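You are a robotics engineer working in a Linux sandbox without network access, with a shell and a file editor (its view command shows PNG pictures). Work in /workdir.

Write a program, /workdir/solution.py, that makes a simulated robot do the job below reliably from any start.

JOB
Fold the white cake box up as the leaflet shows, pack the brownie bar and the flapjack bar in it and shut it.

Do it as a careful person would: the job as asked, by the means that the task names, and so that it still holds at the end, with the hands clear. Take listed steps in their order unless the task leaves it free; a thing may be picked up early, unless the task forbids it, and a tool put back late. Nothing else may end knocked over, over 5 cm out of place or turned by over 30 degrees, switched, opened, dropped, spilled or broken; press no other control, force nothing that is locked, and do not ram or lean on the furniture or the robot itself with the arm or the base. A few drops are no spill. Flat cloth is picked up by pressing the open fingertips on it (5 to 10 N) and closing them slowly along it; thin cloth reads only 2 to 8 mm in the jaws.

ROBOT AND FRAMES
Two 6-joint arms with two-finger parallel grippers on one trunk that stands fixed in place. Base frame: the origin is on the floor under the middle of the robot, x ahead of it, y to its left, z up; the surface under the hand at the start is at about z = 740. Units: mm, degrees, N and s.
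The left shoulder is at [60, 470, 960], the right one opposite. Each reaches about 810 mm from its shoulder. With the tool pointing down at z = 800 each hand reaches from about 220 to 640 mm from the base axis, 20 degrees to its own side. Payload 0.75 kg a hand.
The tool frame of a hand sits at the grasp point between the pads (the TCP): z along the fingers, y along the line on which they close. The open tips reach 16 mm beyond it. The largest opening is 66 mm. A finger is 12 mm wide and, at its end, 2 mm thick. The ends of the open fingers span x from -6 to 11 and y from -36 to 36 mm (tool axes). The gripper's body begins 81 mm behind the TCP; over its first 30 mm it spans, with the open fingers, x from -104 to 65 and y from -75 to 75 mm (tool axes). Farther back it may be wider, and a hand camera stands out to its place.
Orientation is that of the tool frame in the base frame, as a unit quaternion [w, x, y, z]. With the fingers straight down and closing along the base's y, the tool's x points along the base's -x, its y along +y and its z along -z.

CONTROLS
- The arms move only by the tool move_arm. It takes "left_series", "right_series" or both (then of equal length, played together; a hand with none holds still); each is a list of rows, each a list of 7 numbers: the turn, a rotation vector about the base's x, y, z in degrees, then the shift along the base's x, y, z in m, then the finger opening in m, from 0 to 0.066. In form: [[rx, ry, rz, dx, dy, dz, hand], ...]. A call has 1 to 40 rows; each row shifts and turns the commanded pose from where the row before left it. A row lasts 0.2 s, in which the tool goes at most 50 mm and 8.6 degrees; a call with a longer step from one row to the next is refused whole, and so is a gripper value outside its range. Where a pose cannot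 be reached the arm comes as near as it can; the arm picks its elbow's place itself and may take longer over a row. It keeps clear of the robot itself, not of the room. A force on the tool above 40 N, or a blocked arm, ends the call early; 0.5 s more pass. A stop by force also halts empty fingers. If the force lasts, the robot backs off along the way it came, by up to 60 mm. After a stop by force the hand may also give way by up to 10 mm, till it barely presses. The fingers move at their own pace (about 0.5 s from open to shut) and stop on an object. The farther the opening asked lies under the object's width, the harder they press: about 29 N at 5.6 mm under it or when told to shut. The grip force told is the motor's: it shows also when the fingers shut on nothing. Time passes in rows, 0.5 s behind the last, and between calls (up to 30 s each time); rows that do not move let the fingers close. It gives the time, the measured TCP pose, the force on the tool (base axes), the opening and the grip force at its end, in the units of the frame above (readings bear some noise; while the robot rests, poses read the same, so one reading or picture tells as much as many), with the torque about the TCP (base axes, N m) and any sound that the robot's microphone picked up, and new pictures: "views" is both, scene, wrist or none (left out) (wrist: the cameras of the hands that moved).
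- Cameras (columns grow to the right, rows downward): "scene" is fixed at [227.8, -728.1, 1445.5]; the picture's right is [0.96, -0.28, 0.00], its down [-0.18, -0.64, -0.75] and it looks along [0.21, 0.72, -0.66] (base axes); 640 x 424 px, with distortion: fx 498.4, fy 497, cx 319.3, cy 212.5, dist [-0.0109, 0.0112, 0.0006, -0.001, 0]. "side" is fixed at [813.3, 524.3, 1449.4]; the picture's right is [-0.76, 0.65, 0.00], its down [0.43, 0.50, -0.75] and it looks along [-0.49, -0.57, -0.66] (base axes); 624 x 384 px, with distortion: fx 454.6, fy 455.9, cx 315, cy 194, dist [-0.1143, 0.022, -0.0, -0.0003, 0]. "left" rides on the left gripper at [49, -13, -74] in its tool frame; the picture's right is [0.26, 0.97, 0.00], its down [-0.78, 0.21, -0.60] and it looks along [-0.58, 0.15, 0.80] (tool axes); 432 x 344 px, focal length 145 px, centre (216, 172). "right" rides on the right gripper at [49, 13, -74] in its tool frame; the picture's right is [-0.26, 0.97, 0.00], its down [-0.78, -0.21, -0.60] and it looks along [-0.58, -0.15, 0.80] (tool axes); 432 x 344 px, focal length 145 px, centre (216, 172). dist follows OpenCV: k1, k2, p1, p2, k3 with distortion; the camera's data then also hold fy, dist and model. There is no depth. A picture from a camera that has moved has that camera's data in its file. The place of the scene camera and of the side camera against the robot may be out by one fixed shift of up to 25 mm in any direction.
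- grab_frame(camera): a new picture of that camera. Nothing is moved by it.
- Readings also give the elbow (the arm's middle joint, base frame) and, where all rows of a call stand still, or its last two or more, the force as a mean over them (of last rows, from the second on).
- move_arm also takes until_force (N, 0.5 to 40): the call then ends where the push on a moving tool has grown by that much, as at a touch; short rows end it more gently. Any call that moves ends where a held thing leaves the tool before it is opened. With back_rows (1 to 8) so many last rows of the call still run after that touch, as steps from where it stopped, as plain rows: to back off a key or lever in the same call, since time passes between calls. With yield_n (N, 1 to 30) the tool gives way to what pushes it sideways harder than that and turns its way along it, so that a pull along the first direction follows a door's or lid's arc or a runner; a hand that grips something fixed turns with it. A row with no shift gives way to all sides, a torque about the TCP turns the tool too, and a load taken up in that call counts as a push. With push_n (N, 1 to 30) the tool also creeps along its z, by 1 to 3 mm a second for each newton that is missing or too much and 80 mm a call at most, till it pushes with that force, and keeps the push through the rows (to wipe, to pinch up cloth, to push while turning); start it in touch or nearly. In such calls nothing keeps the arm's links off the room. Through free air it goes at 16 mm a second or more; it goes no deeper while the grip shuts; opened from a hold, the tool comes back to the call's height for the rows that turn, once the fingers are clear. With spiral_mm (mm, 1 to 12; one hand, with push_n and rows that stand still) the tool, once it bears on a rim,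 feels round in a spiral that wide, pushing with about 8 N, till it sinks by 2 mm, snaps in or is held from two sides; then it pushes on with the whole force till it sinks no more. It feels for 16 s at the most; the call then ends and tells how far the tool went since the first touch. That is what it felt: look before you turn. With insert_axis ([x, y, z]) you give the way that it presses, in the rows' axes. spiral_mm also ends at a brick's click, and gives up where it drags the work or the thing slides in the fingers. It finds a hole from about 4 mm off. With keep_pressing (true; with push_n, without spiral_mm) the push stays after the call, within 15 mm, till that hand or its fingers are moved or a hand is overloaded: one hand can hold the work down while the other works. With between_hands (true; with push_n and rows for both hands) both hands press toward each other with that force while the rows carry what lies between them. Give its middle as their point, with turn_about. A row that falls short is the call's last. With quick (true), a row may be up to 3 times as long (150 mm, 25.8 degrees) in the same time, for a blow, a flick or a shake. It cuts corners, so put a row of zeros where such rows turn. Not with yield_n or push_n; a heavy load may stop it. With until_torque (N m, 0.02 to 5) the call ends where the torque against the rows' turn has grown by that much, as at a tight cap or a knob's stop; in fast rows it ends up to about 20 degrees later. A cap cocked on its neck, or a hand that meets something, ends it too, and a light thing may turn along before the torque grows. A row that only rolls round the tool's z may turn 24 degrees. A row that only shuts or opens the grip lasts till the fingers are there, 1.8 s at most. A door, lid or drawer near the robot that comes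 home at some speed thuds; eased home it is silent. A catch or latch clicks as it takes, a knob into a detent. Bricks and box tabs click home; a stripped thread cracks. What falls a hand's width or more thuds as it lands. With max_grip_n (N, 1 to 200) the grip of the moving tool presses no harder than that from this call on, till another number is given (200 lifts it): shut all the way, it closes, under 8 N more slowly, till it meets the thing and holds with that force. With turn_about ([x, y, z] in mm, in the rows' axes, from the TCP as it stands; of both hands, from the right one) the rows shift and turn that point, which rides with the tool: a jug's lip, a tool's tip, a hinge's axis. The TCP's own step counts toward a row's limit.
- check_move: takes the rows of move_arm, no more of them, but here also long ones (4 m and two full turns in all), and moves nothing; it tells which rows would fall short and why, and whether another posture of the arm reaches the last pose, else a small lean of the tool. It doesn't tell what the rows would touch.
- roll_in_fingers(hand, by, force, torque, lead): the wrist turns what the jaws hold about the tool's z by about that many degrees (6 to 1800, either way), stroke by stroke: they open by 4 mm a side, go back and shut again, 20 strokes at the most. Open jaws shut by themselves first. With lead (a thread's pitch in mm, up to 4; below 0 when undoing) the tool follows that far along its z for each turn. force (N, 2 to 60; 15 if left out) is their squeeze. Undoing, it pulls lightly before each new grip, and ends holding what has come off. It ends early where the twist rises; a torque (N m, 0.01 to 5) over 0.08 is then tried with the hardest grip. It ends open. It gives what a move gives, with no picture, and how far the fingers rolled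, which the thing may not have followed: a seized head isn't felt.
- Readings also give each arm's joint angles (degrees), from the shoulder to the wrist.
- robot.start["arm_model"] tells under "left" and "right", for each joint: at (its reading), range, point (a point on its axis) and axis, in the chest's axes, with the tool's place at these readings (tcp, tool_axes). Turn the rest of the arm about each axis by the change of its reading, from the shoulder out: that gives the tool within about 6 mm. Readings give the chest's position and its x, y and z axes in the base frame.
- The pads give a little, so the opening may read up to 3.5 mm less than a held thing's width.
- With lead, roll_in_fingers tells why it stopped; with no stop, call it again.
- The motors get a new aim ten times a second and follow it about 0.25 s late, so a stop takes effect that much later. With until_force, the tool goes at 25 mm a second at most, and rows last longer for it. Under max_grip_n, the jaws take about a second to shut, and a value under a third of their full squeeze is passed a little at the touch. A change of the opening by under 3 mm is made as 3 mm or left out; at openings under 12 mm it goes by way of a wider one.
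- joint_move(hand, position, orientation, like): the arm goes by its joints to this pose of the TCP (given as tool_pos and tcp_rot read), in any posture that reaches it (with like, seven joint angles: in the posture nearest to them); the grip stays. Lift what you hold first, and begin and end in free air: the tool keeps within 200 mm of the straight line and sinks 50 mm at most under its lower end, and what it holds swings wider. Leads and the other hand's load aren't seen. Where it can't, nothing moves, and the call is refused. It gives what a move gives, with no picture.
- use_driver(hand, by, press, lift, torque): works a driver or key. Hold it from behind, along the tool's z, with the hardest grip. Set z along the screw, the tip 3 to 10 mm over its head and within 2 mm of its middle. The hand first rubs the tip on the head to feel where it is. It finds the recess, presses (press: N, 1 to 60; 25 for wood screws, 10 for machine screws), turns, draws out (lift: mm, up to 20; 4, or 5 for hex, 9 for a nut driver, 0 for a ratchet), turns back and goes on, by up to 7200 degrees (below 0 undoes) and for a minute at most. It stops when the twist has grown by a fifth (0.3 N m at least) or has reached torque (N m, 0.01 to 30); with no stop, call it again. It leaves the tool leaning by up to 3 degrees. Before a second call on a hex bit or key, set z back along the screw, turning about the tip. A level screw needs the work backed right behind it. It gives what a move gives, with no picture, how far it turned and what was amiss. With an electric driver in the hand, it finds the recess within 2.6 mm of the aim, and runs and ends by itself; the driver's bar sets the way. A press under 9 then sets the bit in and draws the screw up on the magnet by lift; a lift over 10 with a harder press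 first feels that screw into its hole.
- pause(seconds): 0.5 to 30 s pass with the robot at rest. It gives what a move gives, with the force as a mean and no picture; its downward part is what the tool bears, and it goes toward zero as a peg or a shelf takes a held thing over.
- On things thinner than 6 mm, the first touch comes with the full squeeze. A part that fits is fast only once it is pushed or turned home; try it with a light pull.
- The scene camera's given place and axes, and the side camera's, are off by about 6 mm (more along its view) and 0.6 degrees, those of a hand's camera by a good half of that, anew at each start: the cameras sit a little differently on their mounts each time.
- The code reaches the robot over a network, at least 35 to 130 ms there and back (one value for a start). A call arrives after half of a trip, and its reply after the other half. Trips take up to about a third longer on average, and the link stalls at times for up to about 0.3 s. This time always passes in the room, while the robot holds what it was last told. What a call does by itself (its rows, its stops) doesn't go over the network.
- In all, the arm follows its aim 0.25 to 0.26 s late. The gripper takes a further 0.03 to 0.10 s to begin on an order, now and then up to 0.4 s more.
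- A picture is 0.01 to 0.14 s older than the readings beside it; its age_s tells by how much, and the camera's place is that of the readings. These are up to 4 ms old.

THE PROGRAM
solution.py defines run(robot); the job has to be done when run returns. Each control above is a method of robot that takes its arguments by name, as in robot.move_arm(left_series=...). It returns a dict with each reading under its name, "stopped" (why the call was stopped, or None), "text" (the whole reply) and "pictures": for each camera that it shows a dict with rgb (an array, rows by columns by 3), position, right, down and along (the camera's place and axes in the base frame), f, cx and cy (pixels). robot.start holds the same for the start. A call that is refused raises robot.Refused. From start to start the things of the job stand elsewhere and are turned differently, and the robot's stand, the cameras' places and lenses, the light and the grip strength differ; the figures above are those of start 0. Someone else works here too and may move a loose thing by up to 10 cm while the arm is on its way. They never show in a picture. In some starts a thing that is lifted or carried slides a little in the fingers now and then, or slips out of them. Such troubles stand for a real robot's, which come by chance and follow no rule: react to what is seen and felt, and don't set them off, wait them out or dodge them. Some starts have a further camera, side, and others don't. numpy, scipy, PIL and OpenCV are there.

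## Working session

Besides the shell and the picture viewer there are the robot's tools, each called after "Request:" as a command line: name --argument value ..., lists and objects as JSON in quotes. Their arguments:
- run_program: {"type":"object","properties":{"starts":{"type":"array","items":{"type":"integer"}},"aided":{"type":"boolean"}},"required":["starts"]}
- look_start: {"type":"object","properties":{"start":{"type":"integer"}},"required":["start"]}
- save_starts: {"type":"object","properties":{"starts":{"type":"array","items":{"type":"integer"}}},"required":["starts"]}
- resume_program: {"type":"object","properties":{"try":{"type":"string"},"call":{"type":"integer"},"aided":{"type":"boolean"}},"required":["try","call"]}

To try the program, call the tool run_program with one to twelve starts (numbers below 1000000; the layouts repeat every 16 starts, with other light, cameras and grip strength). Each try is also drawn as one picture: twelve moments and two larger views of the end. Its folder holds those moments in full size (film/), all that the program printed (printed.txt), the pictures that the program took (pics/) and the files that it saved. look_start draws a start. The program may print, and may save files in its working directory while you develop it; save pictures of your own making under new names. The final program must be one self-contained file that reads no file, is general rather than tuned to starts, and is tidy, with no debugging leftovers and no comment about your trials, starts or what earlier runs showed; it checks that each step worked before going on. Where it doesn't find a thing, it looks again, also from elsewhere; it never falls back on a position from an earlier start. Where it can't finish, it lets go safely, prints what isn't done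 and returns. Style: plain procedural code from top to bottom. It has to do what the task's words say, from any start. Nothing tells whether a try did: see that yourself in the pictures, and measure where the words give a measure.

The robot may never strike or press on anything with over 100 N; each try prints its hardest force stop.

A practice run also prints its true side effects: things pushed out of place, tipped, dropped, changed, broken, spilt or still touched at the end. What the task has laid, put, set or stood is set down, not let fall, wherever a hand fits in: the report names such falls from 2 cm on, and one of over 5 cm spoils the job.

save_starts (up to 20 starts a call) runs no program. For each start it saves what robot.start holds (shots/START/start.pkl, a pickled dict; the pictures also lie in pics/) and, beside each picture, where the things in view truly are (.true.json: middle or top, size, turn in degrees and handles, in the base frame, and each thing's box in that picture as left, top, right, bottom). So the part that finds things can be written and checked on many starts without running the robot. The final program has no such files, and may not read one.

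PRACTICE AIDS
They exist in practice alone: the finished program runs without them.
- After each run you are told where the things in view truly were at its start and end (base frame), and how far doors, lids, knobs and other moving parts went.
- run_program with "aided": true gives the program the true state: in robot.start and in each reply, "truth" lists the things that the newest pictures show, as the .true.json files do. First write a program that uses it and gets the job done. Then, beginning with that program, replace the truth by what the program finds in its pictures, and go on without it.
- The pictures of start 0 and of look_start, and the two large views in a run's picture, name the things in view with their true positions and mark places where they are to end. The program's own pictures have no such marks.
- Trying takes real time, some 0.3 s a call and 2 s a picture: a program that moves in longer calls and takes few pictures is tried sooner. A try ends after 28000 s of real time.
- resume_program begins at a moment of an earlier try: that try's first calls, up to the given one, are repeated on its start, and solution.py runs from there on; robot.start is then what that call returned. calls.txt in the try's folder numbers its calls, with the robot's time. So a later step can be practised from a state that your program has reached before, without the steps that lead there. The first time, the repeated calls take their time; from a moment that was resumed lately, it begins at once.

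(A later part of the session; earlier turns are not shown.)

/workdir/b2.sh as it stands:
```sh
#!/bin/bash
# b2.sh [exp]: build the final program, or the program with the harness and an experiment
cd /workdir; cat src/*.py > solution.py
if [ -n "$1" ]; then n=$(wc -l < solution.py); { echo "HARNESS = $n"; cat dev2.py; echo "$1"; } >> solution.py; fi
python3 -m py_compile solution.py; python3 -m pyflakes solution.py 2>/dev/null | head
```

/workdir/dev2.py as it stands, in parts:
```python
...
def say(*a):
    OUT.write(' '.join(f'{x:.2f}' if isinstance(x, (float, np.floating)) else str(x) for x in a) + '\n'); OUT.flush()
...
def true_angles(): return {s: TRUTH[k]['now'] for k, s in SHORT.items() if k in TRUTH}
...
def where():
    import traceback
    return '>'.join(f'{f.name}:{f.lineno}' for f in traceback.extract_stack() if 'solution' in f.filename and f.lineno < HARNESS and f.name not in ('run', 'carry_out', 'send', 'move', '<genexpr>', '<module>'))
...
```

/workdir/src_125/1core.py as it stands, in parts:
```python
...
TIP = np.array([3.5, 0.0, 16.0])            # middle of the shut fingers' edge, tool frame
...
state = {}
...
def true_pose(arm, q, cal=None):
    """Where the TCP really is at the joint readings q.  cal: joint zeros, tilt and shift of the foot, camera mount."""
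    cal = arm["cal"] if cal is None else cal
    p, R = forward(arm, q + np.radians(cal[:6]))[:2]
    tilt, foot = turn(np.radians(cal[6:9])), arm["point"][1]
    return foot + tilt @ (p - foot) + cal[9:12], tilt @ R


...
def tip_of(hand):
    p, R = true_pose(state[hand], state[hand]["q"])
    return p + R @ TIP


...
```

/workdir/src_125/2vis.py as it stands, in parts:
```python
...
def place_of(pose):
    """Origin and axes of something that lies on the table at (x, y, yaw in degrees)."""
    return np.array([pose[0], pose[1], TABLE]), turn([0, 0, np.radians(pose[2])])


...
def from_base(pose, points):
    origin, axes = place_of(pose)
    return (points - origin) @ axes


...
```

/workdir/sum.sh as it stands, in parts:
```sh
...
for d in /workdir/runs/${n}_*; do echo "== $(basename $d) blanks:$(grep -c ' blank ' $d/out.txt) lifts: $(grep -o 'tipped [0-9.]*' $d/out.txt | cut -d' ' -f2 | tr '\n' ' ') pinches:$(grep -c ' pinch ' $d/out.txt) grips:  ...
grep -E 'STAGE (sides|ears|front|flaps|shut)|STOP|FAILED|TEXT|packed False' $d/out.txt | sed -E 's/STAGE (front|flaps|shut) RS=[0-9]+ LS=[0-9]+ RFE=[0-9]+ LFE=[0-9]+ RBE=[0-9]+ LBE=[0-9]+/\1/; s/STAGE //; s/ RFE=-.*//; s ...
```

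```bash
cd /workdir; for s in 152 155 156 159 160; do echo "=== $s"; awk '/STEP 13 /{f=1} f{print} /STEP 17 /{exit}' runs/127_start$s/out.txt | sed -E 's/stopped in //; s/; the commanded.*//' | cut -c1-170; done
```

```text
=== 152
STEP 13 fold_ear -1 1 ok call 235 t=528 cpu=0 peak 25 r fold_ear:1153>brush:257 | RFE=88
  #239 located [385.3  -7.9   1.9] dbox [-1.3 -3.1 -0.9] bare 0.000 | 
  LIFT IW True [4 w-0 g4][-1 w-2 g10] 
STEP 14 lift_flap IW ok call 260 t=567 cpu=0 peak 30 l lift_flap:1071 | IW=12
  #264 located [384.7  -8.4   1.9] dbox [-0.7 -2.6 -0.9] bare 0.000 | 
  LIFT IW True [1 w0 g6][-1 w-4 g7] 
STEP 15 lift_flap IW ok call 274 t=588 cpu=0 peak 27 l lift_flap:1071 | IW=20
  #277 located [384.7  -8.6   1.8] dbox [-0.7 -2.4 -0.8] bare 0.000 FW 1/0 | 
  #286 located [384.3  -8.5   2. ] dbox [-0.3 -2.5 -1. ] bare 0.000 FW 47/44 | FW=44 IW=22
STEP 16 raise_front ok call 287 t=608 cpu=0 peak 26 r raise_front:1182>dwell:283 | 
  STOP 298 roll_front:1208>brush:257 row 2 (left hand): the held thing left the tool
  STOP 300 roll_front:1208>brush:257 row 2 (left hand): the held thing left the tool
  #304 grip seat_tabs:1237 12.80 22.50
  #306 grip seat_tabs:1245 9.60 13.50
  #311 grip seat_tabs:1250 13.30 10.20
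  #327 located [421.8 -17.8   1.5] dbox [ 0.2 -3.2 -0.5] bare 0.002 FW 50/52 WT 90/34 IW 90/79 | RBE=88 FW=52 WT=34 IW=79
  #332 located [422.3 -17.7   1.4] dbox [-0.3 -3.3 -0.4] bare 0.000 | 
  #344 located [387.9 -11.    2.7] dbox [-0.9 -3.  -0.7] bare 0.001 | 
  RETRY roll_front 1
  #347 located [388.1 -11.4   2.7] dbox [-1.1 -2.6 -0.7] bare 0.000 FW 48/51 WT 32/34 IW 89/78 | 
  #351 located [388.5 -11.3   2.5] dbox [-1.5 -2.7 -0.5] bare 0.002 | 
  #369 grip seat_tabs:1237 8.10 26.20
  #371 grip seat_tabs:1245 8.50 14.60
  #376 grip seat_tabs:1250 10.50 11.60
  #393 located [390.8   1.4   1.6] dbox [-0.8 -2.4 -0.6] bare 0.002 FW 48/52 WT 51/38 IW 56/79 | RBE=86 WT=38
  RETRY roll_front 2
  #396 located [390.9   1.6   1.6] dbox [-0.9 -2.6 -0.6] bare 0.001 FW 49/52 WT 50/38 IW 56/79 | 
  #400 located [390.8   1.6   1.5] dbox [-0.8 -2.6 -0.5] bare 0.000 | 
  #417 grip seat_tabs:1237 8.50 13.50
  #419 grip seat_tabs:1245 8.50 13.90
  #424 grip seat_tabs:1250 8.40 17.70
  #439 located [396.3  -2.2   1.8] dbox [-0.3 -2.8 -0.8] bare 0.000 FW 49/52 WT 49/40 IW 57/79 | 
  RETRY roll_front 3
  #442 located [396.6  -2.3   1.8] dbox [-0.6 -2.7 -0.8] bare 0.000 FW 49/52 WT 31/40 IW 88/79 | 
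  #446 located [396.6  -2.3   1.7] dbox [-0.6 -2.7 -0.7] bare 0.000 | 
  #463 grip seat_tabs:1237 8.10 31.90
  #465 grip seat_tabs:1245 8.50 14.80
  #470 grip seat_tabs:1250 8.40 17.10
  #485 located [402.5  -8.    1.6] dbox [-0.5 -3.  -0.6] bare 0.001 FW 51/52 WT 87/40 IW 90/79 | WT=40
  #490 located [402.7  -8.1   1.5] dbox [-0.7 -2.9 -0.5] bare 0.000 | 
  #501 located [384.7 -12.9   2.2] dbox [-0.7 -3.1 -1.2] bare 0.000 | 
  RETRY roll_front 4
  #504 located [384.8 -13.1   2.2] dbox [-0.8 -2.9 -1.2] bare 0.000 FW 49/51 WT 31/40 IW 88/78 | 
  #508 located [385.2 -13.    2.1] dbox [-1.2 -3.  -1.1] bare 0.000 | 
  #525 grip seat_tabs:1237 7.90 32.40
  #527 grip seat_tabs:1245 8.50 14.70
  #532 grip seat_tabs:1250 8.80 14.80
  HEARD 540 click, click roll_front:1213>seat_tabs:1256>stroke:1226
  #552 located [390.2 -17.5   1.7] dbox [-1.2 -2.5 -0.7] bare 0.000 FW 87/90 WT 85/92 IW 90/87 | FW=90 WT=92 IW=87
STEP 17 roll_front ok call 553 t=1074 cpu=9 peak 36 r roll_front:1213>seat_tabs:1255 | 
=== 155
STEP 13 fold_ear -1 1 ok call 285 t=613 cpu=0 peak 27 r fold_ear:1153>brush:257 | RS=91 RFE=88
  #289 located [389.2 -17.7  -1.2] dbox [2.8 1.7 0.2] bare 0.000 | 
  LIFT IW True [5 w-0 g7][0 w-2 g7] 
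STEP 14 lift_flap IW ok call 301 t=640 cpu=0 peak 30 l lift_flap:1071 | IW=12
  #305 located [388.5 -18.2  -1.2] dbox [3.5 1.2 0.2] bare 0.003 | 
  LIFT IW True [1 w-0 g4][-3 w-2 g7] 
STEP 15 lift_flap IW ok call 313 t=658 cpu=0 peak 31 l lift_flap:1059 | IW=19
  #316 located [388.3 -18.2  -1.3] dbox [2.7 1.2 0.3] bare 0.000 FW 0/-0 | 
  #325 located [389.6 -17.9  -1.7] dbox [1.4 0.9 0.7] bare 0.005 FW 49/44 | FW=44
STEP 16 raise_front ok call 326 t=678 cpu=0 peak 27 r raise_front:1178 | 
  STOP 335 roll_front:1208>brush:257 row 2 (left hand): the held thing left the tool
  STOP 339 roll_front:1208>brush:257 row 2 (left hand): the held thing left the tool
  #343 grip seat_tabs:1237 8.40 20.60
  #345 grip seat_tabs:1245 8.80 13.10
  #350 grip seat_tabs:1250 11.80 10.50
  #369 located [421.8   1.1  -2.2] dbox [4.2 1.9 0.2] bare 0.011 FW 40/52 WT 32/27 IW 90/72 | LFE=87 RBE=79 LBE=90 FW=52 WT=27 IW=72
  #374 located [421.5   1.   -2.1] dbox [4.5 2.  0.1] bare 0.015 | LS=89
  #386 located [382.6 -21.3  -0.4] dbox [4.4 1.3 0.4] bare 0.009 | LBE=88
  RETRY roll_front 1
  #389 located [383.1 -21.2  -0.5] dbox [3.9 1.2 0.5] bare 0.012 FW 53/50 WT 1/27 IW 92/72 | 
  #393 located [382.  -20.7  -0.3] dbox [5.  0.7 0.3] bare 0.002 | LS=90
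  STOP 407 roll_front:1208>brush:257 row 2 (left hand): the held thing left the tool
  #411 grip seat_tabs:1237 8.20 23.60
  #413 grip seat_tabs:1245 8.60 13.00
  #418 grip seat_tabs:1250 12.20 11.30
  TEXT 427 ["right hand out of reach, approached as far as the arm can: row 5 (row 5: the arm would meet the robot's body; short by 8.0 mm and 1.0 degrees)"]
  PRINT Cut short: a row was out of reach
  #431 grip back_off:1497 0.00 18.10
  SEARCH [382.  -20.7  -0.3] -> [422.  -20.7  -1.5]
  #441 located [421.1 -17.2  -0.7] dbox [ 4.9  1.2 -0.3] bare 0.000 | LFE=89 RBE=76 WT=34
  #453 located [384.   -9.5   0.9] dbox [4.  1.5 0.1] bare 0.002 | LBE=86
  RETRY roll_front 2
  #456 located [384.3  -9.3   0.9] dbox [3.7 1.3 0.1] bare 0.002 FW 48/51 WT 28/34 IW 89/73 | 
  #460 located [382.7  -9.1   1.1] dbox [ 5.3  1.1 -0.1] bare 0.004 | 
  #478 grip seat_tabs:1237 8.20 23.70
  #480 grip seat_tabs:1245 8.60 12.50
  #485 grip seat_tabs:1250 10.00 10.40
  TEXT 493 ["right hand out of reach, approached as far as the arm can: row 5 (row 5: the arm would meet the robot's body; short by 5.0 mm and 1.0 degrees)"]
  PRINT Cut short: a row was out of reach
  #497 grip back_off:1497 0.00 18.50
  SEARCH [382.7  -9.1   1.1] -> [398.7  -5.1   1.1]
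  RETRY roll_front 3
  #505 located [397.8  -1.7   2.1] dbox [ 4.2  1.7 -0.1] bare 0.001 FW 49/52 WT 29/34 IW 89/74 | 
  #509 located [396.8  -1.7   2.3] dbox [ 5.2  1.7 -0.3] bare 0.008 | 
  #526 grip seat_tabs:1237 8.20 24.00
  #528 grip seat_tabs:1245 8.60 12.70
  #533 grip seat_tabs:1250 10.00 10.90
  #552 located [411.   17.6   2.2] dbox [ 4.   1.4 -0.2] bare 0.008 FW 56/52 WT 0/39 IW 91/74 | WT=39 IW=74
  #557 located [410.4  17.9   2.3] dbox [ 4.6  1.1 -0.3] bare 0.006 | 
  #568 located [387.6 -12.9   3.2] dbox [ 3.4  0.9 -0.2] bare 0.019 | 
  RETRY roll_front 4
  #571 located [387.6 -13.    3.2] dbox [ 3.4  1.  -0.2] bare 0.001 FW 55/51 WT -1/39 IW 119/73 | 
  #575 located [387.6 -12.8   3.2] dbox [ 3.4  0.8 -0.2] bare 0.002 | 
  #593 grip seat_tabs:1237 8.20 24.10
  #595 grip seat_tabs:1245 8.60 12.90
  #600 grip seat_tabs:1250 8.60 10.60
  #620 located [395.6   0.9   3.2] dbox [ 3.4  1.1 -0.2] bare 0.020 FW 58/52 WT 1/40 IW 92/74 | 
  #625 located [396.8   1.3   2.9] dbox [2.2 0.7 0.1] bare 0.000 | 
  #636 located [386.7 -15.    3.6] dbox [3.3 1.  0.4] bare 0.021 | 
  RETRY roll_front 5
  #639 located [386.7 -15.2   3.7] dbox [3.3 1.2 0.3] bare 0.000 FW 54/51 WT -1/40 IW 119/73 | 
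  #643 located [386.2 -15.1   3.6] dbox [3.8 1.1 0.4] bare 0.002 | 
  STOP 657 roll_front:1208>brush:257 row 2 (left hand): the held thing left the tool
  #661 grip seat_tabs:1237 8.40 17.60
  #663 grip seat_tabs:1245 8.40 18.10
  #668 grip seat_tabs:1250 12.00 11.50
  TEXT 674 ["right hand out of reach, approached as far as the arm can: row 7 (row 7: the arm would meet the robot's body; short by 7.0 mm and 1.0 degrees)"]
  PRINT Cut short: a row was out of reach
  #678 grip back_off:1497 0.00 19.20
  SEARCH [386.2 -15.1   3.6] -> [426.2 -15.1   2.4]
  #688 located [427.3 -14.3   2.8] dbox [4.7 1.3 0.2] bare 0.002 | 
  #699 located [389.5 -12.1   4.5] dbox [3.5 1.1 0.5] bare 0.001 | 
  RETRY roll_front 6
  #702 located [389.4 -12.    4.6] dbox [3.6 1.  0.4] bare 0.002 FW 49/51 WT 29/40 IW 89/73 | 
  #706 located [388.6 -11.9   4.6] dbox [4.4 0.9 0.4] bare 0.002 | 
  #724 grip seat_tabs:1237 8.80 5.20
  #726 grip seat_tabs:1245 8.60 11.10
  #731 grip seat_tabs:1250 8.40 11.00
  HEARD 738 click, click roll_front:1213>seat_tabs:1256>stroke:1226
  #750 located [394.6  -9.9   4.8] dbox [3.4 0.9 0.2] bare 0.008 FW 84/90 WT 84/84 IW 89/95 | RFE=90 FW=90 WT=84 IW=95
STEP 17 roll_front ok call 751 t=1415 cpu=14 peak 29 r place_box:1312>draw_box:1299>hold:1027>bear:270 | 
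=== 156
STEP 13 fold_ear -1 1 ok call 281 t=583 cpu=0 peak 28 l fold_ear:1149 | RFE=90
  #285 located [390. -19.  -1.] dbox [ 2. -1. -0.] bare 0.000 | 
  LIFT IW True [4 w1 g4][1 w-1 g5] 
STEP 14 lift_flap IW ok call 297 t=608 cpu=0 peak 29 l lift_flap:1059 | IW=11
  #301 located [389.3 -19.6  -0.9] dbox [ 1.7 -0.4 -0.1] bare 0.008 | 
  LIFT IW True [2 w0 g6][-2 w-2 g9] 
STEP 15 lift_flap IW ok call 312 t=630 cpu=0 peak 26 l lift_flap:1072>bear:270 | IW=19
  #315 located [389.4 -19.4  -1. ] dbox [ 1.6 -0.6 -0. ] bare 0.000 FW 1/-0 | 
  #324 located [389.  -19.2  -0.9] dbox [ 2.  -0.8 -0.1] bare 0.004 FW 46/43 | FW=43 IW=21
STEP 16 raise_front ok call 325 t=649 cpu=0 peak 24 r raise_front:1179 | 
  STOP 336 roll_front:1208>brush:257 row 2 (left hand): the held thing left the tool
  #341 grip seat_tabs:1237 8.90 23.60
  #343 grip seat_tabs:1245 8.50 22.30
  #348 grip seat_tabs:1250 12.20 10.30
  #364 located [418.5 -24.2  -0.4] dbox [ 2.5 -0.8 -0.6] bare 0.015 FW 92/42 WT 31/27 IW 30/72 | RBE=79 WT=27 IW=72
  #369 located [417.7 -23.9  -0.3] dbox [ 3.3 -1.1 -0.7] bare 0.000 | 
  #380 located [389.1 -11.1   0.7] dbox [ 0.9 -0.9  0.3] bare 0.016 | 
  RETRY roll_front 1
  #383 located [389.3 -11.1   0.6] dbox [ 0.7 -0.9  0.4] bare 0.005 FW 49/43 WT 60/27 IW 30/71 | 
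  #387 located [388.  -11.1   1. ] dbox [ 2.  -0.9  0. ] bare 0.002 | 
  #404 grip seat_tabs:1237 8.10 32.60
  #406 grip seat_tabs:1245 8.50 14.70
  #411 grip seat_tabs:1250 10.00 11.40
  HEARD 418 click, click roll_front:1213>seat_tabs:1256>stroke:1226
  #430 located [396.7 -11.3   1.1] dbox [ 2.3 -0.7 -0.1] bare 0.000 FW 85/90 WT 84/89 IW 89/90 | FW=90 WT=89 IW=90
STEP 17 roll_front ok call 431 t=834 cpu=3 peak 32 l roll_front:1213>seat_tabs:1263 | 
=== 159
STEP 13 fold_ear -1 1 ok call 249 t=554 cpu=0 peak 24 r fold_ear:1152 | RFE=88
  #253 located [391.2 -21.9  -1.2] dbox [-4.2 -4.1  0.2] bare 0.000 | 
  LIFT IW True [1 w2 g6][-3 w0 g7] 
STEP 14 lift_flap IW ok call 261 t=575 cpu=0 peak 31 l lift_flap:1071 | IW=10
  #265 located [390.5 -22.7  -1.1] dbox [-3.5 -3.3  0.1] bare 0.005 | 
  LIFT IW True [2 w0 g4][-3 w-2 g8] 
STEP 15 lift_flap IW ok call 277 t=598 cpu=0 peak 32 l lift_flap:1071 | IW=18
  #280 located [390.5 -22.5  -1.3] dbox [-3.5 -3.5 -0.7] bare 0.000 FW 0/-0 | 
  #289 located [390.1 -22.5  -1.3] dbox [-3.1 -3.5 -0.7] bare 0.002 FW 46/44 | FW=44 IW=20
STEP 16 raise_front ok call 290 t=618 cpu=0 peak 24 r raise_front:1182>dwell:283 | 
  STOP 301 roll_front:1208>brush:257 row 2 (left hand): the held thing left the tool
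  #306 grip seat_tabs:1237 15.00 18.70
  #310 grip seat_tabs:1237 14.20 18.30
  #314 grip seat_tabs:1237 13.70 20.50
  #316 grip seat_tabs:1245 9.90 13.40
  #321 grip seat_tabs:1250 12.50 10.90
  #339 located [420.5 -23.1  -0.9] dbox [-3.5 -3.9 -0.1] bare 0.005 FW 84/46 WT 31/29 IW 31/69 | RBE=86 LBE=83 FW=46 WT=29 IW=69
  #344 located [419.6 -22.8  -0.7] dbox [-2.6 -4.2 -0.3] bare 0.013 | 
  #356 located [385.8 -12.6   0.8] dbox [-2.8 -3.4 -0.8] bare 0.013 | RBE=84
  RETRY roll_front 1
  #359 located [385.9 -12.6   0.8] dbox [-2.9 -3.4 -0.8] bare 0.001 FW 53/46 WT 61/29 IW 30/69 | 
  #363 located [384.7 -12.5   1.1] dbox [-1.7 -3.5 -1.1] bare 0.007 | 
  #381 grip seat_tabs:1237 8.20 20.60
  #383 grip seat_tabs:1245 8.60 13.10
  #388 grip seat_tabs:1250 10.30 10.70
  #404 located [390.5   0.6   1.9] dbox [-3.5 -3.6  0.1] bare 0.009 FW 63/52 WT 4/38 IW 94/78 | FW=52 WT=38 IW=78
  RETRY roll_front 2
  #407 located [390.8   0.7   1.9] dbox [-3.8 -3.7  0.1] bare 0.000 FW 53/52 WT 28/38 IW 89/78 | 
  #411 located [389.6   1.3   1.9] dbox [-2.6 -4.3  0.1] bare 0.002 | 
  #429 grip seat_tabs:1237 8.40 20.80
  #431 grip seat_tabs:1245 8.60 12.90
  #436 grip seat_tabs:1250 8.60 12.60
  #452 located [392.2  22.4   1.9] dbox [-3.2 -3.4  0.1] bare 0.016 FW 59/52 WT -2/39 IW 88/78 | 
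  #457 located [390.7  22.5   2. ] dbox [-1.7 -3.5 -0. ] bare 0.007 | 
  #468 located [387.  -15.6   2. ] dbox [-4.  -3.4  0. ] bare 0.028 | 
  RETRY roll_front 3
  #471 located [387.  -15.6   2. ] dbox [-4.  -3.4 -0. ] bare 0.000 FW 53/51 WT 29/39 IW 90/77 | 
  #475 located [387.3 -14.7   1.7] dbox [-4.3 -4.3  0.3] bare 0.000 | 
  #493 grip seat_tabs:1237 8.20 21.10
  #495 grip seat_tabs:1245 8.60 13.00
  #500 grip seat_tabs:1250 8.70 10.80
  #518 located [390.    5.1   2.4] dbox [-4.  -4.1 -0.4] bare 0.014 FW 55/52 WT 57/39 IW 29/78 | 
  #523 located [390.2   8.5   2. ] dbox [-4.2 -7.5  0. ] bare 0.009 | 
  #534 located [388.2 -17.9   2.5] dbox [-4.2 -4.1 -0.5] bare 0.020 | 
  RETRY roll_front 4
  #537 located [388.3 -18.2   2.6] dbox [-4.3 -3.8 -0.6] bare 0.000 FW 54/51 WT 28/39 IW 89/78 | 
  #541 located [387.9 -17.5   2.2] dbox [-3.9 -4.5 -0.2] bare 0.000 | 
  #558 grip seat_tabs:1237 8.20 20.80
  #560 grip seat_tabs:1245 8.60 13.80
  #565 grip seat_tabs:1250 8.60 13.60
  #584 located [389.2   2.6   1.9] dbox [-3.2 -3.6  0.1] bare 0.011 FW 59/52 WT 61/39 IW 35/78 | 
  #589 located [388.3   5.5   1.9] dbox [-2.3 -6.5  0.1] bare 0.003 | 
  #600 located [390.4 -14.8   1.9] dbox [-3.4 -4.2  0.1] bare 0.002 | 
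  RETRY roll_front 5
  #603 located [390.5 -15.1   1.9] dbox [-3.5 -3.9  0.1] bare 0.000 FW 57/51 WT 55/39 IW 60/78 | 
  #607 located [388.7 -13.6   2.3] dbox [-1.7 -5.4 -0.3] bare 0.004 | 
  #624 grip seat_tabs:1237 8.90 4.60
  #626 grip seat_tabs:1245 8.60 12.50
  #631 grip seat_tabs:1250 8.60 11.90
  #651 located [395.3   1.3   2.7] dbox [-3.3 -3.3 -0.7] bare 0.012 FW 64/52 WT 4/39 IW 94/78 | 
  #656 located [393.6   1.9   3. ] dbox [-1.6 -3.9 -1. ] bare 0.002 | 
  #668 located [384.7 -18.9   3.4] dbox [-3.7 -4.1 -0.4] bare 0.005 | 
  RETRY roll_front 6
  #671 located [384.9 -19.    3.4] dbox [-3.9 -4.  -0.4] bare 0.000 FW 53/51 WT 28/39 IW 89/78 | 
  #675 located [384.7 -18.6   3.2] dbox [-3.7 -4.4 -0.2] bare 0.000 | 
  #693 grip seat_tabs:1237 8.90 4.40
  #695 grip seat_tabs:1245 8.60 12.90
  #700 grip seat_tabs:1250 8.70 10.90
  HEARD 711 click, click roll_front:1213>seat_tabs:1256>stroke:1227>bear:270
  #722 located [389.3 -15.3   3.7] dbox [-3.3 -2.7 -0.7] bare 0.004 FW 86/90 WT 86/84 IW 90/95 | RFE=90 FW=90 WT=84 IW=95
STEP 17 roll_front ok call 723 t=1352 cpu=13 peak 35 r roll_front:1213>seat_tabs:1255 | 
=== 160
STEP 13 fold_ear -1 1 ok call 256 t=543 cpu=0 peak 25 r fold_ear:1153>brush:257 | RFE=88
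  #260 located [388.  -10.4   0.3] dbox [ 5.   0.4 -0.3] bare 0.000 | 
  LIFT IW True [4 w-2 g6][1 w-4 g8] 
STEP 14 lift_flap IW ok call 272 t=568 cpu=0 peak 30 l lift_flap:1071 | IW=13
  #276 located [386.8 -10.8   0.4] dbox [ 6.2  0.8 -0.4] bare 0.000 | 
  LIFT IW True [3 w-2 g7][1 w-5 g8] 
STEP 15 lift_flap IW ok call 288 t=592 cpu=0 peak 26 r lift_flap:1074 | IW=21
  #291 located [387.3 -10.6   0.2] dbox [ 5.7  0.6 -0.2] bare 0.000 FW 0/-0 | 
  #300 located [387.1 -10.4   0.2] dbox [ 5.9  0.4 -0.2] bare 0.007 FW 43/42 | FW=42 IW=23
STEP 16 raise_front ok call 301 t=612 cpu=0 peak 25 r raise_front:1179 | 
  #316 grip seat_tabs:1237 22.20 19.40
  #320 grip seat_tabs:1237 25.00 22.20
  #324 grip seat_tabs:1237 27.00 22.40
  #328 grip seat_tabs:1237 26.00 23.00
  #332 grip seat_tabs:1237 28.00 19.60
  #336 grip seat_tabs:1237 26.00 20.40
  PRINT Cut short: the inner wall doesn't lie against the front wall
  #343 grip back_off:1497 0.00 17.90
  SEARCH [387.1 -10.4   0.2] -> [383.1 -22.4   0.2]
  RETRY roll_front 1
  #351 located [384.8 -20.5  -0.5] dbox [4.2 0.5 0.5] bare 0.003 FW 47/52 WT 60/18 IW 30/74 | LBE=92 FW=52 WT=18 IW=74
  #355 located [383.  -20.4  -0.1] dbox [6.  0.4 0.1] bare 0.000 | RS=85 LS=86
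  #373 grip seat_tabs:1237 19.00 20.10
  #377 grip seat_tabs:1237 21.00 22.70
  #381 grip seat_tabs:1237 21.50 20.50
  #385 grip seat_tabs:1237 20.20 19.60
  #389 grip seat_tabs:1237 18.50 22.30
  #391 grip seat_tabs:1245 11.50 13.80
  #396 grip seat_tabs:1250 12.20 9.50
  TEXT 404 ["right hand out of reach, approached as far as the arm can: row 7 (row 7: the arm would meet the robot's body; short by 8.0 mm and 1.0 degrees)"]
  PRINT Cut short: a row was out of reach
  #408 grip back_off:1497 0.00 18.30
  SEARCH [383.  -20.4  -0.1] -> [423.   -4.4  -1.3]
  #418 located [422.   -2.2  -0.8] dbox [ 7.   0.2 -0.2] bare 0.000 | RS=88 LS=88 RBE=75 LBE=89 WT=33
  #430 located [385.8 -13.1   0.5] dbox [6.2 0.1 0.5] bare 0.000 | 
  RETRY roll_front 2
  #433 located [385.9 -13.    0.5] dbox [6.1 0.  0.5] bare 0.001 FW 54/51 WT 29/33 IW 90/74 | 
  #437 located [386.1 -13.    0.4] dbox [ 5.9 -0.   0.6] bare 0.002 | 
  #455 grip seat_tabs:1237 8.20 23.00
  #457 grip seat_tabs:1245 8.50 12.20
  #462 grip seat_tabs:1250 10.50 10.50
  HEARD 472 click, click roll_front:1213>seat_tabs:1256>stroke:1226
  #484 located [388.5 -11.7  -0.3] dbox [6.5 0.7 0.3] bare 0.008 FW 84/90 WT 84/86 IW 89/93 | RFE=90 FW=90 WT=86 IW=93
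STEP 17 roll_front ok call 485 t=918 cpu=5 peak 29 l roll_front:1213>seat_tabs:1249 | 
```

```bash
cd /workdir; diff <(head -1530 runs/120_start139/solution.py) <(cat src/*.py) | grep -v '^> *$' | head -60 | cut -c1-170; sed -n '/^def let_go/,/^def overlook/p' src/3bars.py src/2vis.py | head -70; grep -n "def at(" -A12 src/*.py | cut -c1-170
```

```text
1071a1072
>     bear(hand, 8 * DOWN)
1149,1150c1150,1151
<     to_square = [sweep(-10), sweep(10), sweep(30, 70), sweep(50, 90), sweep(70, 94), sweep(88, 93, 0.55)]
<     beyond = [sweep(105, 88, 0.3)] + [sweep(a, 85, 0.3) for a in (120, 135, 149 if end > 0 else 157)]
---
>     to_square = [sweep(-10), sweep(10), sweep(30, 70), sweep(50, 92), sweep(70, 99), sweep(88, 99, 0.55)]
>     beyond = [sweep(a, outer, 0.3) for a, outer in ((105, 96), (120, 88), (135, 85), (149 if end > 0 else 157, 85))]
1157c1158
<     return state["folds"][name] >= 65
---
>     return state["folds"][name] >= 80 - 2 * state["attempt"]
1206c1207
<     for tips in path:
---
>     for tips in path + [(92, 24, 50, 29), (91, 22, 56, 25), (91, 19, 63, 21), (90, 16, 70, 17)]:
1208c1209
<     squeezing = [(*at((0, y, height), DOWN, ALONG_Y), 5 * DOWN) for y, height in ((71, 19), (75, 15), (79, 14), (82, 14))]
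---
>     squeezing = [(*at((0, y, 14), DOWN, ALONG_Y), 5 * DOWN) for y in (80, 82)]
1530d1530
< HARNESS = 1529
def let_go(hand):
    """If the fingertips press on something, take the push off them and draw them back."""
    if state[hand]["push"].any():
        bear(hand, np.zeros(3))
        move(**{hand: drawn_back(hand)}, step=12)


def rest(*hands, **options):
    """Take hands up and aside, where their cameras overlook the table."""
    ways = {}
    for hand in hands:
        let_go(hand)
        up = raised(state[hand]["goal"], 130)
        ways[hand] = [up] + swing(hand, at(*mirrored(hand, (340, -340, 175), (0, 0.85, -1), ALONG_Y), 66, on=BASE), up)
    return move(**ways, step=35, degrees=8, **options)


def look():
    return [view for camera in ("scene", *HANDS)
            for view in views_in(take_readings(state["robot"].grab_frame(camera=camera)))]


def calibrate(poses):
    """Find the flat blank, the errors of the arms and cameras from pictures of it, and the bare table round it."""
    overview, views = views_in(rest(*HANDS, views="both")), []
    for hand in HANDS:
        for pose in poses:
            way = swing(hand, at(*mirrored(hand, *pose), 66, on=(0, -30, 0)))
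            views += views_in(move(**{hand: way}, step=35, degrees=8, views="wrist"))
        overview += views_in(rest(hand, views="wrist"))
    state["box"] = search_blank(overview + views)[1]
    fit_box(overview, (20, 14, 9, 5), calibrate=True)
    agreeing = fit_box(overview + views, (20, 14, 9, 5, 3, 3), calibrate=True)
    for hand in HANDS:
        state[hand]["goal"] = true_pose(state[hand], state[hand]["q"])
    bars = [search_bar(overview, name) for name in BARS]
    map_table(overview + views, [to_base(state["box"], corners) for _, _, corners in PANELS.values()]
              + [to_base(pose, BAR_OUTLINE) for score, pose in bars if score > 0.3])
    return np.sum(agreeing < 25) <= len(agreeing) // 5


def choose_places():
    """Settle where the box is to lie for each part of the work."""
    for part, (best, (low, high), points) in WORK.items():
        places = np.array(list(itertools.product(range(best[0], best[0] + 16, 5), range(low, high + 1, 5))))
        lacking = np.maximum(10 - room_at(places[:, None] + np.array(points)), 0)
        state[part] = np.array([*places[np.argmin((lacking ** 2).sum(1) + 0.1 * ((places - best) ** 2).sum(1))], 0.0])
    return True


def locate_box(*creases):
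    """Look where the box lies and how a chain of creases stands; returns the first one's angle."""
    views = look()
    if creases:
        read_creases(views, creases)
    fit_box(views, (14, 8, 4, 3), creases)
    # The right camera sees a raised lid from below, where it takes on the table's colour.
    card, table = cover_of(views[:2] if "back" in state["folds"] else views, [state["box"]])
    if table / (card + table + 0.02) > 0.11 + 0.02 * state["attempt"]:
        raise Failed("the box isn't where it was")
    return state["folds"][creases[0]] if creases else None


def find_box_again():
    """Search for the box round its last place, and keep the pose that more of its edges agree with."""
    views, fits = look(), []
    for state["box"] in (state["box"], search_box(views)):
        fits.append((fit_box(views, (14, 8, 4, 3)).sum(), *state["box"]))
    state["box"] = np.array(max(fits)[1:])

src/3bars.py:22:def at(tip, z, y, opening=0.0, finger=0, on=None):
src/3bars.py-23-    """A waypoint with the fingertips (or the one on this side of the jaws) at a point of the box frame."""
src/3bars.py-24-    origin, axes = place_of(state["box"] if on is None else on)
src/3bars.py-25-    R = axes @ frame(z, np.asarray(y, float))
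src/3bars.py-26-    return origin + axes @ tip - R @ (TIP + [0, finger * opening / 2, 0]), R, opening
src/3bars.py-27-
src/3bars.py-28-
src/3bars.py-29-def mirrored(hand, tip, z, y):
src/3bars.py-30-    """A pose given for the right hand, as it is for this hand."""
src/3bars.py-31-    flip = np.array([1, 1 if hand == "right" else -1, 1])
src/3bars.py-32-    return flip * tip, flip * z, flip * y * flip[1]
src/3bars.py-33-
src/3bars.py-34-
```

```bash
cd /workdir; cat src/2vis.py
```

```text
# ---------------------------------------------------------------- the blank

# Box frame: origin under the middle of the floor, Y toward the front wall, X across, Z up.
CARD = 3.0
BASE = (0.0, 0.0, 0.0)                      # the pose (x, y, yaw) whose frame is the base's, lifted to the table
BAR = np.array([46.0, 100.0, 18.0])
BAR_OUTLINE = np.array([(-23, -50, 0), (23, -50, 0), (23, 50, 0), (-23, 50, 0)], float)
BAR_END = np.array([(-23, 19), (23, 19), (23, 50), (-23, 50)], float)


def panels():
    """Each panel of the flat blank: its parent, the direction away from its hinge, and its corners from the hinge round."""
    def whole(*half):
        return list(half) + [(-x, y) for x, y in half[::-1]]

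    table = {"floor": (None, (0, 0), whole((81.5, -86.7), (81.5, 86.7))),
             "front": ("floor", (0, 1), whole((83.3, 86.7), (83.3, 139.7))),
             "top": ("front", (0, 1), whole((83.3, 139.7), (83.3, 146.3))),
             "inner": ("top", (0, 1), whole((79.2, 146.3), (76.1, 198.8), (62, 198.8), (62, 201.7),
                                            (28, 201.7), (28, 198.8))),
             "back": ("floor", (0, -1), whole((81.8, -86.7), (81.8, -139.7))),
             "lid": ("back", (0, -1), whole((77.1, -139.7), (77.1, -303))),
             "flap": ("lid", (0, -1), whole((72.7, -303), (60.7, -347.9)))}
    ear = np.array([(83, 83.2), (83, 143.6), (123, 143.6), (133.1, 123.5), (133.1, 83.2)])
    wing = np.array([(77.1, -145.5), (91.7, -150.7), (106.6, -166.6), (122.4, -195.2), (122.4, -278.9), (77.1, -296.6)])
    for side in (-1, 1):
        table["side", side] = "floor", (side, 0), np.array([(81.5, -84), (135, -84), (135, 84), (81.5, 84)]) * [side, 1]
        table["wing", side] = "lid", (side, 0), wing * [side, 1]
        for end in (-1, 1):
            table["ear", side, end] = ("side", side), (0, end), ear * [side, end]
    return {name: (parent, np.array([*outward, 0.0]), np.c_[corners, np.full(len(corners), CARD / 2)])
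            for name, (parent, outward, corners) in table.items()}


def border(corners, spacing=6.0):
    """Points round a panel, with the border's direction at each."""
    points, along = [], []
    for a, b in zip(corners, np.roll(corners, -1, 0)):
        length = np.linalg.norm(b - a)
        if length > 10:
            for t in np.linspace(2.5 / length, 1 - 2.5 / length, max(2, int(length / spacing))):
                points.append(a + t * (b - a))
                along.append((b - a) / length)
    return np.array(points), np.array(along)


PANELS = panels()
BORDERS = {name: border(corners) for name, (_, _, corners) in PANELS.items()}


def place_of(pose):
    """Origin and axes of something that lies on the table at (x, y, yaw in degrees)."""
    return np.array([pose[0], pose[1], TABLE]), turn([0, 0, np.radians(pose[2])])


def to_base(pose, points):
    origin, axes = place_of(pose)
    return origin + np.asarray(points, float) @ axes.T


def from_base(pose, points):
    origin, axes = place_of(pose)
    return (points - origin) @ axes


def folded(pose, folds):
    """Origin and axes that take each panel from the flat blank to its place, with the creases at these angles."""
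    places = {"floor": place_of(pose)}
    for name, (parent, outward, corners) in PANELS.items():
        if parent:
            origin, axes = places[parent]
            bent = axes @ turn(np.array([outward[1], -outward[0], 0]) * np.radians(folds.get(name, 0)))
            places[name] = origin + (axes - bent) @ corners[0], bent
    return places


# ---------------------------------------------------------------- cameras

def sort_pixels(camera, rgb):
    """Masks of table, card and bars.  White is what the camera's pictures have mostly shown as their brightest part."""
    soft = cv2.GaussianBlur(rgb, (0, 0), 1.2)
    light, tint, blue = soft.mean(2), *np.moveaxis(np.diff(np.log(soft + 4)), 2, 0)
    bright = light > np.percentile(light, 92)
    white = np.percentile(tint[bright], 30)
    whites = state[camera].setdefault("whites", [])
    whites.append((white, np.median(blue[bright & (np.abs(tint - white) < 0.05)])))
    tint, blue = (values - cast for values, cast in zip((tint, blue), np.median(whites, 0)))
    return {"table": (tint > 0.14) & (light > 25),
            "card": (np.abs(tint) < 0.08) & (light > 0.55 * np.percentile(light, 95)),
            "pale": (np.abs(tint) < 0.08) & (light > 0.36 * np.percentile(light, 95)),
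            "brownie": (tint < -0.15) & (blue > -0.3) & (light > 20),
            "flapjack": (tint < -0.06) & (blue < -0.4)}


def views_in(reply):
    """The pictures of a reply, each with its camera's data and its pixels sorted by colour."""
    views = []
    for name, picture in (reply.get("pictures") or {}).items():
        view = {key: picture[key] for key in ("f", "fy", "cx", "cy", "dist") if key in picture}
        place = np.array(picture["position"], float)
        axes = Rotation.from_matrix(np.column_stack([picture["right"], picture["down"], picture["along"]])).as_matrix()
        if name in HANDS:
            arm = state[name]
            p, R = forward(arm, arm["q"])[:2]
            place, axes = arm.setdefault("mount", (R.T @ (place - p), R.T @ axes))
            view["q"] = arm["q"].copy()
        else:
            state.setdefault(name, {"cal": np.zeros(6)})
        rgb = np.asarray(picture["rgb"], np.float32)
        view.update(name=name, place=place, axes=axes, rgb=rgb, red=cv2.GaussianBlur(rgb[..., 0], (0, 0), 0.6))
        view.update(sort_pixels(name, rgb))
        views.append(view)
    return views


def camera_pose(view, cal=None):
    cal = state[view["name"]]["cal"] if cal is None else cal
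    p, R = true_pose(state[view["name"]], view["q"], cal) if "q" in view else (np.zeros(3), np.eye(3))
    return p + R @ (view["place"] + cal[-6:-3]), R @ turn(np.radians(cal[-3:])) @ view["axes"]


def project(view, points, pose=None):
    """Pixel (column, row) of each point; far outside the picture for points behind the camera."""
    place, axes = pose or camera_pose(view)
    local = (points - place) @ axes
    x, y = (local[..., :2] / np.maximum(local[..., 2:], 1e-3)).T
    if "dist" in view:
        k1, k2, p1, p2, k3 = view["dist"]
        r = np.minimum(x * x + y * y, 1.5)
        gain = 1 + k1 * r + k2 * r ** 2 + k3 * r ** 3
        x, y = x * gain + 2 * p1 * x * y + p2 * (r + 2 * x * x), y * gain + p1 * (r + 2 * y * y) + 2 * p2 * x * y
    return np.array([view["f"] * x + view["cx"], view.get("fy", view["f"]) * y + view["cy"]]).T - 0.5


def sample(image, pixels, order=1):
    pixels = pixels.clip(-9, 3000)
    return map_coordinates(image, [pixels[..., 1], pixels[..., 0]], output=np.float32, order=order, cval=0)


def table_grid(middle, reach, cell):
    """Points on the table round (x, y), rows along x and columns along y."""
    x, y = np.meshgrid(*(np.arange(m - r, m + r, cell) for m, r in zip(middle, reach)), indexing="ij")
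    return np.dstack([x, y, np.full(x.shape, TABLE)])


def best_match(seen, grid, shapes, margin, yaws, handicap=0.0):
    """Score and pose (x, y, yaw) at which `seen` is highest inside the shapes and lowest round them."""
    cell = grid[1, 0, 0] - grid[0, 0, 0]
    reach = int((np.linalg.norm(np.vstack(shapes), axis=1).max() + margin) / cell) + 1
    seen = np.pad(seen.astype(np.float32), reach)
    disc = cv2.getStructuringElement(cv2.MORPH_ELLIPSE, (2 * int(margin / cell) + 1,) * 2)
    best = (-np.inf, None)
    for yaw in yaws:
        inside = np.zeros((2 * reach + 1, 2 * reach + 1), np.uint8)
        for shape in shapes:
            corners = shape @ place_of((0, 0, yaw))[1][:2, :2].T / cell + reach
            cv2.fillPoly(inside, [np.round(corners[:, ::-1] * 16).astype(np.int32)], 1, shift=4)
        around = cv2.dilate(inside, disc) - inside
        pattern = (inside / inside.sum() - around / around.sum()).astype(np.float32)
        score = cv2.matchTemplate(seen, pattern, cv2.TM_CCORR) - handicap
        spot = np.unravel_index(score.argmax(), score.shape)
        if score[spot] > best[0]:
            best = (score[spot], np.array([*grid[spot][:2], yaw]))
    return best


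def search_bar(views, name, near=None, floor=0.0):
    """Score (1 at best) and pose of a bar's two coloured ends; its length lies along the pose's Y.

    Where only one end shows, two poses fit alike, and the one near the expected place is taken."""
    def match(grid, yaws):
        seen, count = 0.0, 0.0
        for view in views:
            low, high = (project(view, grid + [0, 0, floor + height]) for height in (1, BAR[2] - 1))
            colour = np.minimum(sample(view[name], low), sample(view[name], high))
            other = np.maximum(*(sample(view["table"] | view["card"], pixels) for pixels in (low, high)))
            weight = view["f"] / np.linalg.norm(grid - camera_pose(view)[0], axis=2)
            seen, count = seen + colour * weight, count + np.maximum(colour, other) * weight
        handicap = 0.0 if near is None else 0.05 * (np.linalg.norm(grid[..., :2] - near[:2], axis=2) > 50)
        return best_match(seen / (count + 0.05), grid, [BAR_END, -BAR_END], 10, yaws, handicap)

    middle, reach = ((450, 0), (330, 560)) if near is None else (near[:2], (150, 150))
    rough = match(table_grid(middle, reach, 4.0), range(0, 180, 10))[1]
    return match(table_grid(rough[:2], (75, 75), 1.0), rough[2] + np.arange(-10, 10.1, 1.0))


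# ---------------------------------------------------------------- finding and measuring the box

def search_blank(views):
    """Score and rough pose of the flat blank: where its outline has card inside and table outside."""
    grid = table_grid((450, -100), (410, 700), 5.0)
    seen = sum(sample(view["card"] * 1.0 - view["table"], project(view, grid), 0) for view in views)
    shapes = [corners[:, :2] for _, _, corners in PANELS.values()]
    return best_match(np.clip(seen, -1.5, 1.5), grid, shapes, 25, range(-80, 81, 4))


def silhouette(view, places, camera):
    """The pixels that the box covers."""
    mask = np.zeros(view["red"].shape, np.uint8)
    for name, (origin, axes) in places.items():
        corners = PANELS[name][2]
        ring = np.linspace(corners, np.roll(corners, -1, 0), 8, axis=1).reshape(-1, 3) @ axes.T + origin
        pixels = project(view, ring, camera).clip(-4000, 4000)
        cv2.fillPoly(mask, [np.round(pixels * 16).astype(np.int32)], 1, shift=4)
    return cv2.morphologyEx(mask, cv2.MORPH_CLOSE, np.ones((3, 3), np.uint8))


def find_edges(view, places, reach):
    """The points of the panels' outline that show as card against table within `reach` pixels, and where they show."""
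    camera, edges = camera_pose(view), []
    covered = silhouette(view, places, camera)
    steps = np.arange(-reach - 4, reach + 4.01, 0.5)
    for name in PANELS:
        (origin, axes), (flat, along) = places[name], BORDERS[name]
        flat = flat + [0, 0, np.sign((camera[0] - origin) @ axes[:, 2] - CARD / 2)]
        pixels = project(view, origin + flat @ axes.T, camera)
        normal = (project(view, origin + (flat + along) @ axes.T, camera) - pixels)[:, ::-1] * [-1, 1]
        normal /= np.linalg.norm(normal, axis=1)[:, None] + 1e-9
        normal *= (sample(covered, pixels - 3.5 * normal, 0) - sample(covered, pixels + 3.5 * normal, 0))[:, None]
        line = pixels[:, None] + steps[None, :, None] * normal[:, None]
        red = sample(view["red"], line)
        fitting = sample(view["table"], line[:, 16:], 0) * sample(view["card"], line[:, :-16], 0)
        drop = (red[:, 7:-9] - red[:, 9:-7]) * fitting
        k = drop.argmax(1).clip(1, drop.shape[1] - 2)
        a, b, c = (drop[np.arange(len(k)), k + i] for i in (-1, 0, 1))
        found = (b > 8) & (a > 0) & (c > 0) & (b >= a) & (b >= c)
        offset = steps[k + 8] + 0.5 * np.clip(0.5 * (a - c) / np.minimum(a - 2 * b + c, -1e-6), -1, 1)
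        edges.append((name, flat[found], (pixels + offset[:, None] * normal)[found], normal[found]))
    return edges


def edge_errors(view, edges, places, cal):
    points = np.vstack([places[name][0] + flat @ places[name][1].T for name, flat, _, _ in edges])
    seen, normal = (np.vstack([edge[i] for edge in edges]) for i in (2, 3))
    return ((project(view, points, camera_pose(view, cal)) - seen) * normal).sum(1)


ARM_DOUBT = np.array([0.5, 0.5, 0.5, 2.5, 2.5, 2.5, 0.4, 0.4, 0.4, 5, 5, 3, 4, 4, 4, 0.7, 0.7, 0.7])
CAMERA_DOUBT = np.array([15, 15, 15, 0.7, 0.7, 0.7])


def fit_box(views, reaches, creases=(), calibrate=False):
    """Fit the box's pose and the angles of some creases, and if asked the errors of arms and cameras, to the pictures.

    Returns how many edge points of each picture agree with the fit."""
    def places_at(x):
        return folded(x[:3], {**state["folds"], **dict(zip(creases, x[3:]))})

    cameras = sorted({view["name"] for view in views}) if calibrate else []
    shape = 3 + len(creases)
    sizes = np.cumsum([shape] + [len(state[camera]["cal"]) for camera in cameras])
    slots = {camera: np.arange(sizes[i], sizes[i + 1]) for i, camera in enumerate(cameras)}
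    x = np.concatenate([state["box"], [state["folds"].get(name, 0) for name in creases]]
                       + [state[camera]["cal"] for camera in cameras])
    prior = np.concatenate([x[:shape], np.zeros(len(x) - shape)])
    doubt = np.concatenate([[30, 30, 10], [3] * len(creases)]
                           + [ARM_DOUBT if camera in HANDS else CAMERA_DOUBT for camera in cameras])
    for reach in reaches:
        scale = max(0.5, reach / 6)
        found = [find_edges(view, places_at(x), reach) for view in views]
        for _ in range(3):
            H, g, agreeing = np.diag(1.0 / doubt ** 2), (x - prior) / doubt ** 2, []
            trials = [places_at(y) for y in x[:shape] + 0.01 * np.eye(shape + 1, shape, -1)]
            for view, edges in zip(views, found):
                cal, slot = (x[slots[view["name"]]], slots[view["name"]]) if calibrate else (None, np.arange(0))
                errors = np.array([edge_errors(view, edges, places, cal) for places in trials]
                                  + [edge_errors(view, edges, trials[0], cal + step) for step in 0.01 * np.eye(len(slot))])
                e, J, slot = errors[0], (errors[1:] - errors[0]).T / 0.01, np.r_[0:shape, slot]
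                weight = 1 / (1 + (e / scale) ** 2) / max(1.0, scale) ** 2
                H[np.ix_(slot, slot)] += J.T @ (J * weight[:, None])
                g[slot] += J.T @ (e * weight)
                agreeing.append(int((np.abs(e) < 1.5).sum()))
            x = x - np.linalg.solve(H, g)
        state["box"] = x[:3]
        state["folds"].update(zip(creases, x[3:shape]))
        for camera in cameras:
            state[camera]["cal"] = x[slots[camera]]
    return np.array(agreeing)


def cover_of(views, poses):
    """For each pose of the box, as it is folded now, the shares of it that fall on card and on bare table."""
    points = []
    for name, (origin, axes) in folded(BASE, state["folds"]).items():
        rim = BORDERS[name][0][::3]
        inward = PANELS[name][2].mean(0) - rim
        points.append(origin + (rim + 6 * inward / np.linalg.norm(inward, axis=1)[:, None]) @ axes.T)
    points = np.vstack(points)
    placed = np.array([points @ place_of(pose)[1].T + [*pose[:2], 0] for pose in poses])
    pixels = [project(view, placed) for view in views]
    return [np.mean([sample(view[kind], spots, 0).mean(1) for view, spots in zip(views, pixels)], 0)
            for kind in ("pale", "table")]


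def search_box(views):
    """The pose, within a good hand's width of the last, at which the box covers the most card and the least table."""
    pose = state["box"]
    for steps in ((20, 20, 6), (4, 4, 1.2)):
        poses = pose + np.array(list(itertools.product(range(-7, 8), repeat=3))) * steps
        card, table = cover_of(views, poses)
        pose = poses[np.argmax(card - 5 * table)]
    return pose


def read_creases(views, creases):
    """Set a chain of creases to the angles at which their panels cover the most card and the least bare table."""
    moving = {creases[0]}
    for panel, (parent, _, _) in PANELS.items():
        if parent in moving:
            moving.add(panel)
    options = list(itertools.product(*(range(0, 121, 30 if name in ("top", "inner") else 6) for name in creases)))
    trials = [folded(state["box"], {**state["folds"], **dict(zip(creases, angles))}) for angles in options]
    scores = -3.0 * np.abs(np.array(options) - [state["folds"].get(name, 0) for name in creases]).sum(1)
    for view in views:
        camera = camera_pose(view)
        still = silhouette(view, {panel: trials[0][panel] for panel in PANELS if panel not in moving}, camera)
        evidence = (view["pale"] * over_table(view, camera) - view["table"] * 1.0) * (1 - cv2.dilate(still, np.ones((5, 5))))
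        origin, axes = trials[0][creases[0]]
        pixel = np.linalg.norm(origin + axes @ PANELS[creases[0]][2].mean(0) - camera[0]) / view["f"]
        scores += [pixel ** 2 * (evidence * silhouette(view, {panel: places[panel] for panel in moving}, camera)).sum()
                   for places in trials]
    state["folds"].update(zip(creases, options[scores.argmax()]))


def read_ear(view, name):
    """The angle at which an ear's top edge lies along a thin brown line, as the card's cut edges show; 0 if none does."""
    rgb = cv2.GaussianBlur(view["rgb"], (0, 0), 0.7)
    rgb /= np.median(rgb[view["card"]], 0) if view["card"].any() else 255
    brown = cv2.morphologyEx(np.maximum(rgb[..., 0] - rgb[..., 2], 0), cv2.MORPH_TOPHAT, np.ones((9, 9)))
    near = np.exp(-(cv2.distanceTransform((brown < 0.06).astype(np.uint8), cv2.DIST_L2, 3) / 3) ** 2)
    corners = PANELS[name][2]
    edge = np.vstack([np.linspace(corners[4], corners[3], 9)[2:], np.linspace(corners[3], corners[2], 5)[1:]])
    best = (0.45, 0)
    for angle in range(-45, 121, 5):
        origin, axes = folded(state["box"], {**state["folds"], name: angle})[name]
        for shift in itertools.product(range(-6, 7, 2), range(-6, 7, 2), [0]):
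            best = max(best, (sample(near, project(view, origin + shift + edge @ axes.T)).mean(), angle))
    return best[1]


# ---------------------------------------------------------------- the table

TABLE_GRID = table_grid((450, -50), (400, 750), 5.0)


def map_table(views, covered):
    """Keep how far each point is from the nearest one that isn't bare table; the covered outlines count as bare."""
    votes = sum(sample(view["table"] * 1.0 - view["pale"], project(view, TABLE_GRID), 0) for view in views)
    bare = (votes > 0).astype(np.uint8)
    for outline in covered:
        corners = np.round((outline[:, :2] - TABLE_GRID[0, 0, :2])[:, ::-1] / 5).astype(np.int32)
        cv2.polylines(cv2.fillPoly(bare, [corners], 1), [corners], True, 1, 5)
    bare = cv2.morphologyEx(cv2.morphologyEx(bare, cv2.MORPH_CLOSE, np.ones((5, 5))), cv2.MORPH_OPEN, np.ones((5, 5)))
    state["room"] = 5 * (cv2.distanceTransform(bare, cv2.DIST_L2, 5) - cv2.distanceTransform(1 - bare, cv2.DIST_L2, 5))


def room_at(points):
    """Distance from these points to the end of the bare table, below zero beyond it."""
    return sample(state["room"], (points[..., :2] - TABLE_GRID[0, 0, :2])[..., ::-1] / 5)


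def over_table(view, camera):
    """The pixels that would show bare table if the box were gone."""
    rows, columns = np.indices(view["red"].shape)
    rays = np.dstack([columns - view["cx"], rows - view["cy"], np.full(rows.shape, view["f"])]) @ camera[1].T
    return 1.0 * (room_at(camera[0] + rays * (TABLE - camera[0][2]) / np.minimum(rays[..., 2:], -1e-3)) > 15)
```

```bash
cd /workdir; cat >> dev2.py <<'E'
def trace_send(name='roll_front', keys=('FW', 'WT', 'IW', 'RFE', 'LFE'), skip=('rest', 'settle', 'hold', 'locate_box')):
    plain = G['send']; KEEP[0] = False
    def send(series, **k):
        w = where(); on = name + ':' in w and not any(n + ':' in w for n in skip)
        if on and 'views' not in k: k['views'] = 'both'
        try: return plain(series, **k)
        finally:
            if on:
                r = state['robot'].arm; a = true_angles(); B = place_of(state['box'])[1]
                p, R = true_pose(state['left'], state['left']['q']); h = state['left']['width'] / 2
                t = [from_base(state['box'], p + R @ (TIP + [0, s * h, 0])).round().astype(int) for s in (1, -1)]
                b = TRUTH['box']; d = np.r_[b['centre'][:2], (b['yaw'] + 360) % 360 - 180] - state['box']
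                say(f"#{NCALL[0]} {w.split('>')[-1] if 'seat' not in w else w.split('>',1)[-1].replace('seat_tabs','st')} L x{t[0][0]} {t[0][1:]}{t[1][1:]} w{2*h:.0f} g{r['left_grip_force']:.0f} F{np.round(r['left_wrist_force']).astype(int)} R{from_base(state['box'], tip_of('right')).round().astype(int)} F{np.round(r['right_wrist_force']).astype(int)}".replace('  ', ' ').replace('[ ', '['), '/'.join(f'{a[k]:.0f}' for k in keys), 'd', *d.round().astype(int), 'tilt%s' % b['tilt'] if b.get('tilt') else '')
    G['send'] = send
E
./b2.sh 'def run(robot):
    G["ATTEMPTS"] = 2; trace_send(); any_resume(robot, ["127_start%d" % s for s in (152,155,156,159,160)], 16, 17)'
```

```text
(no output)
```

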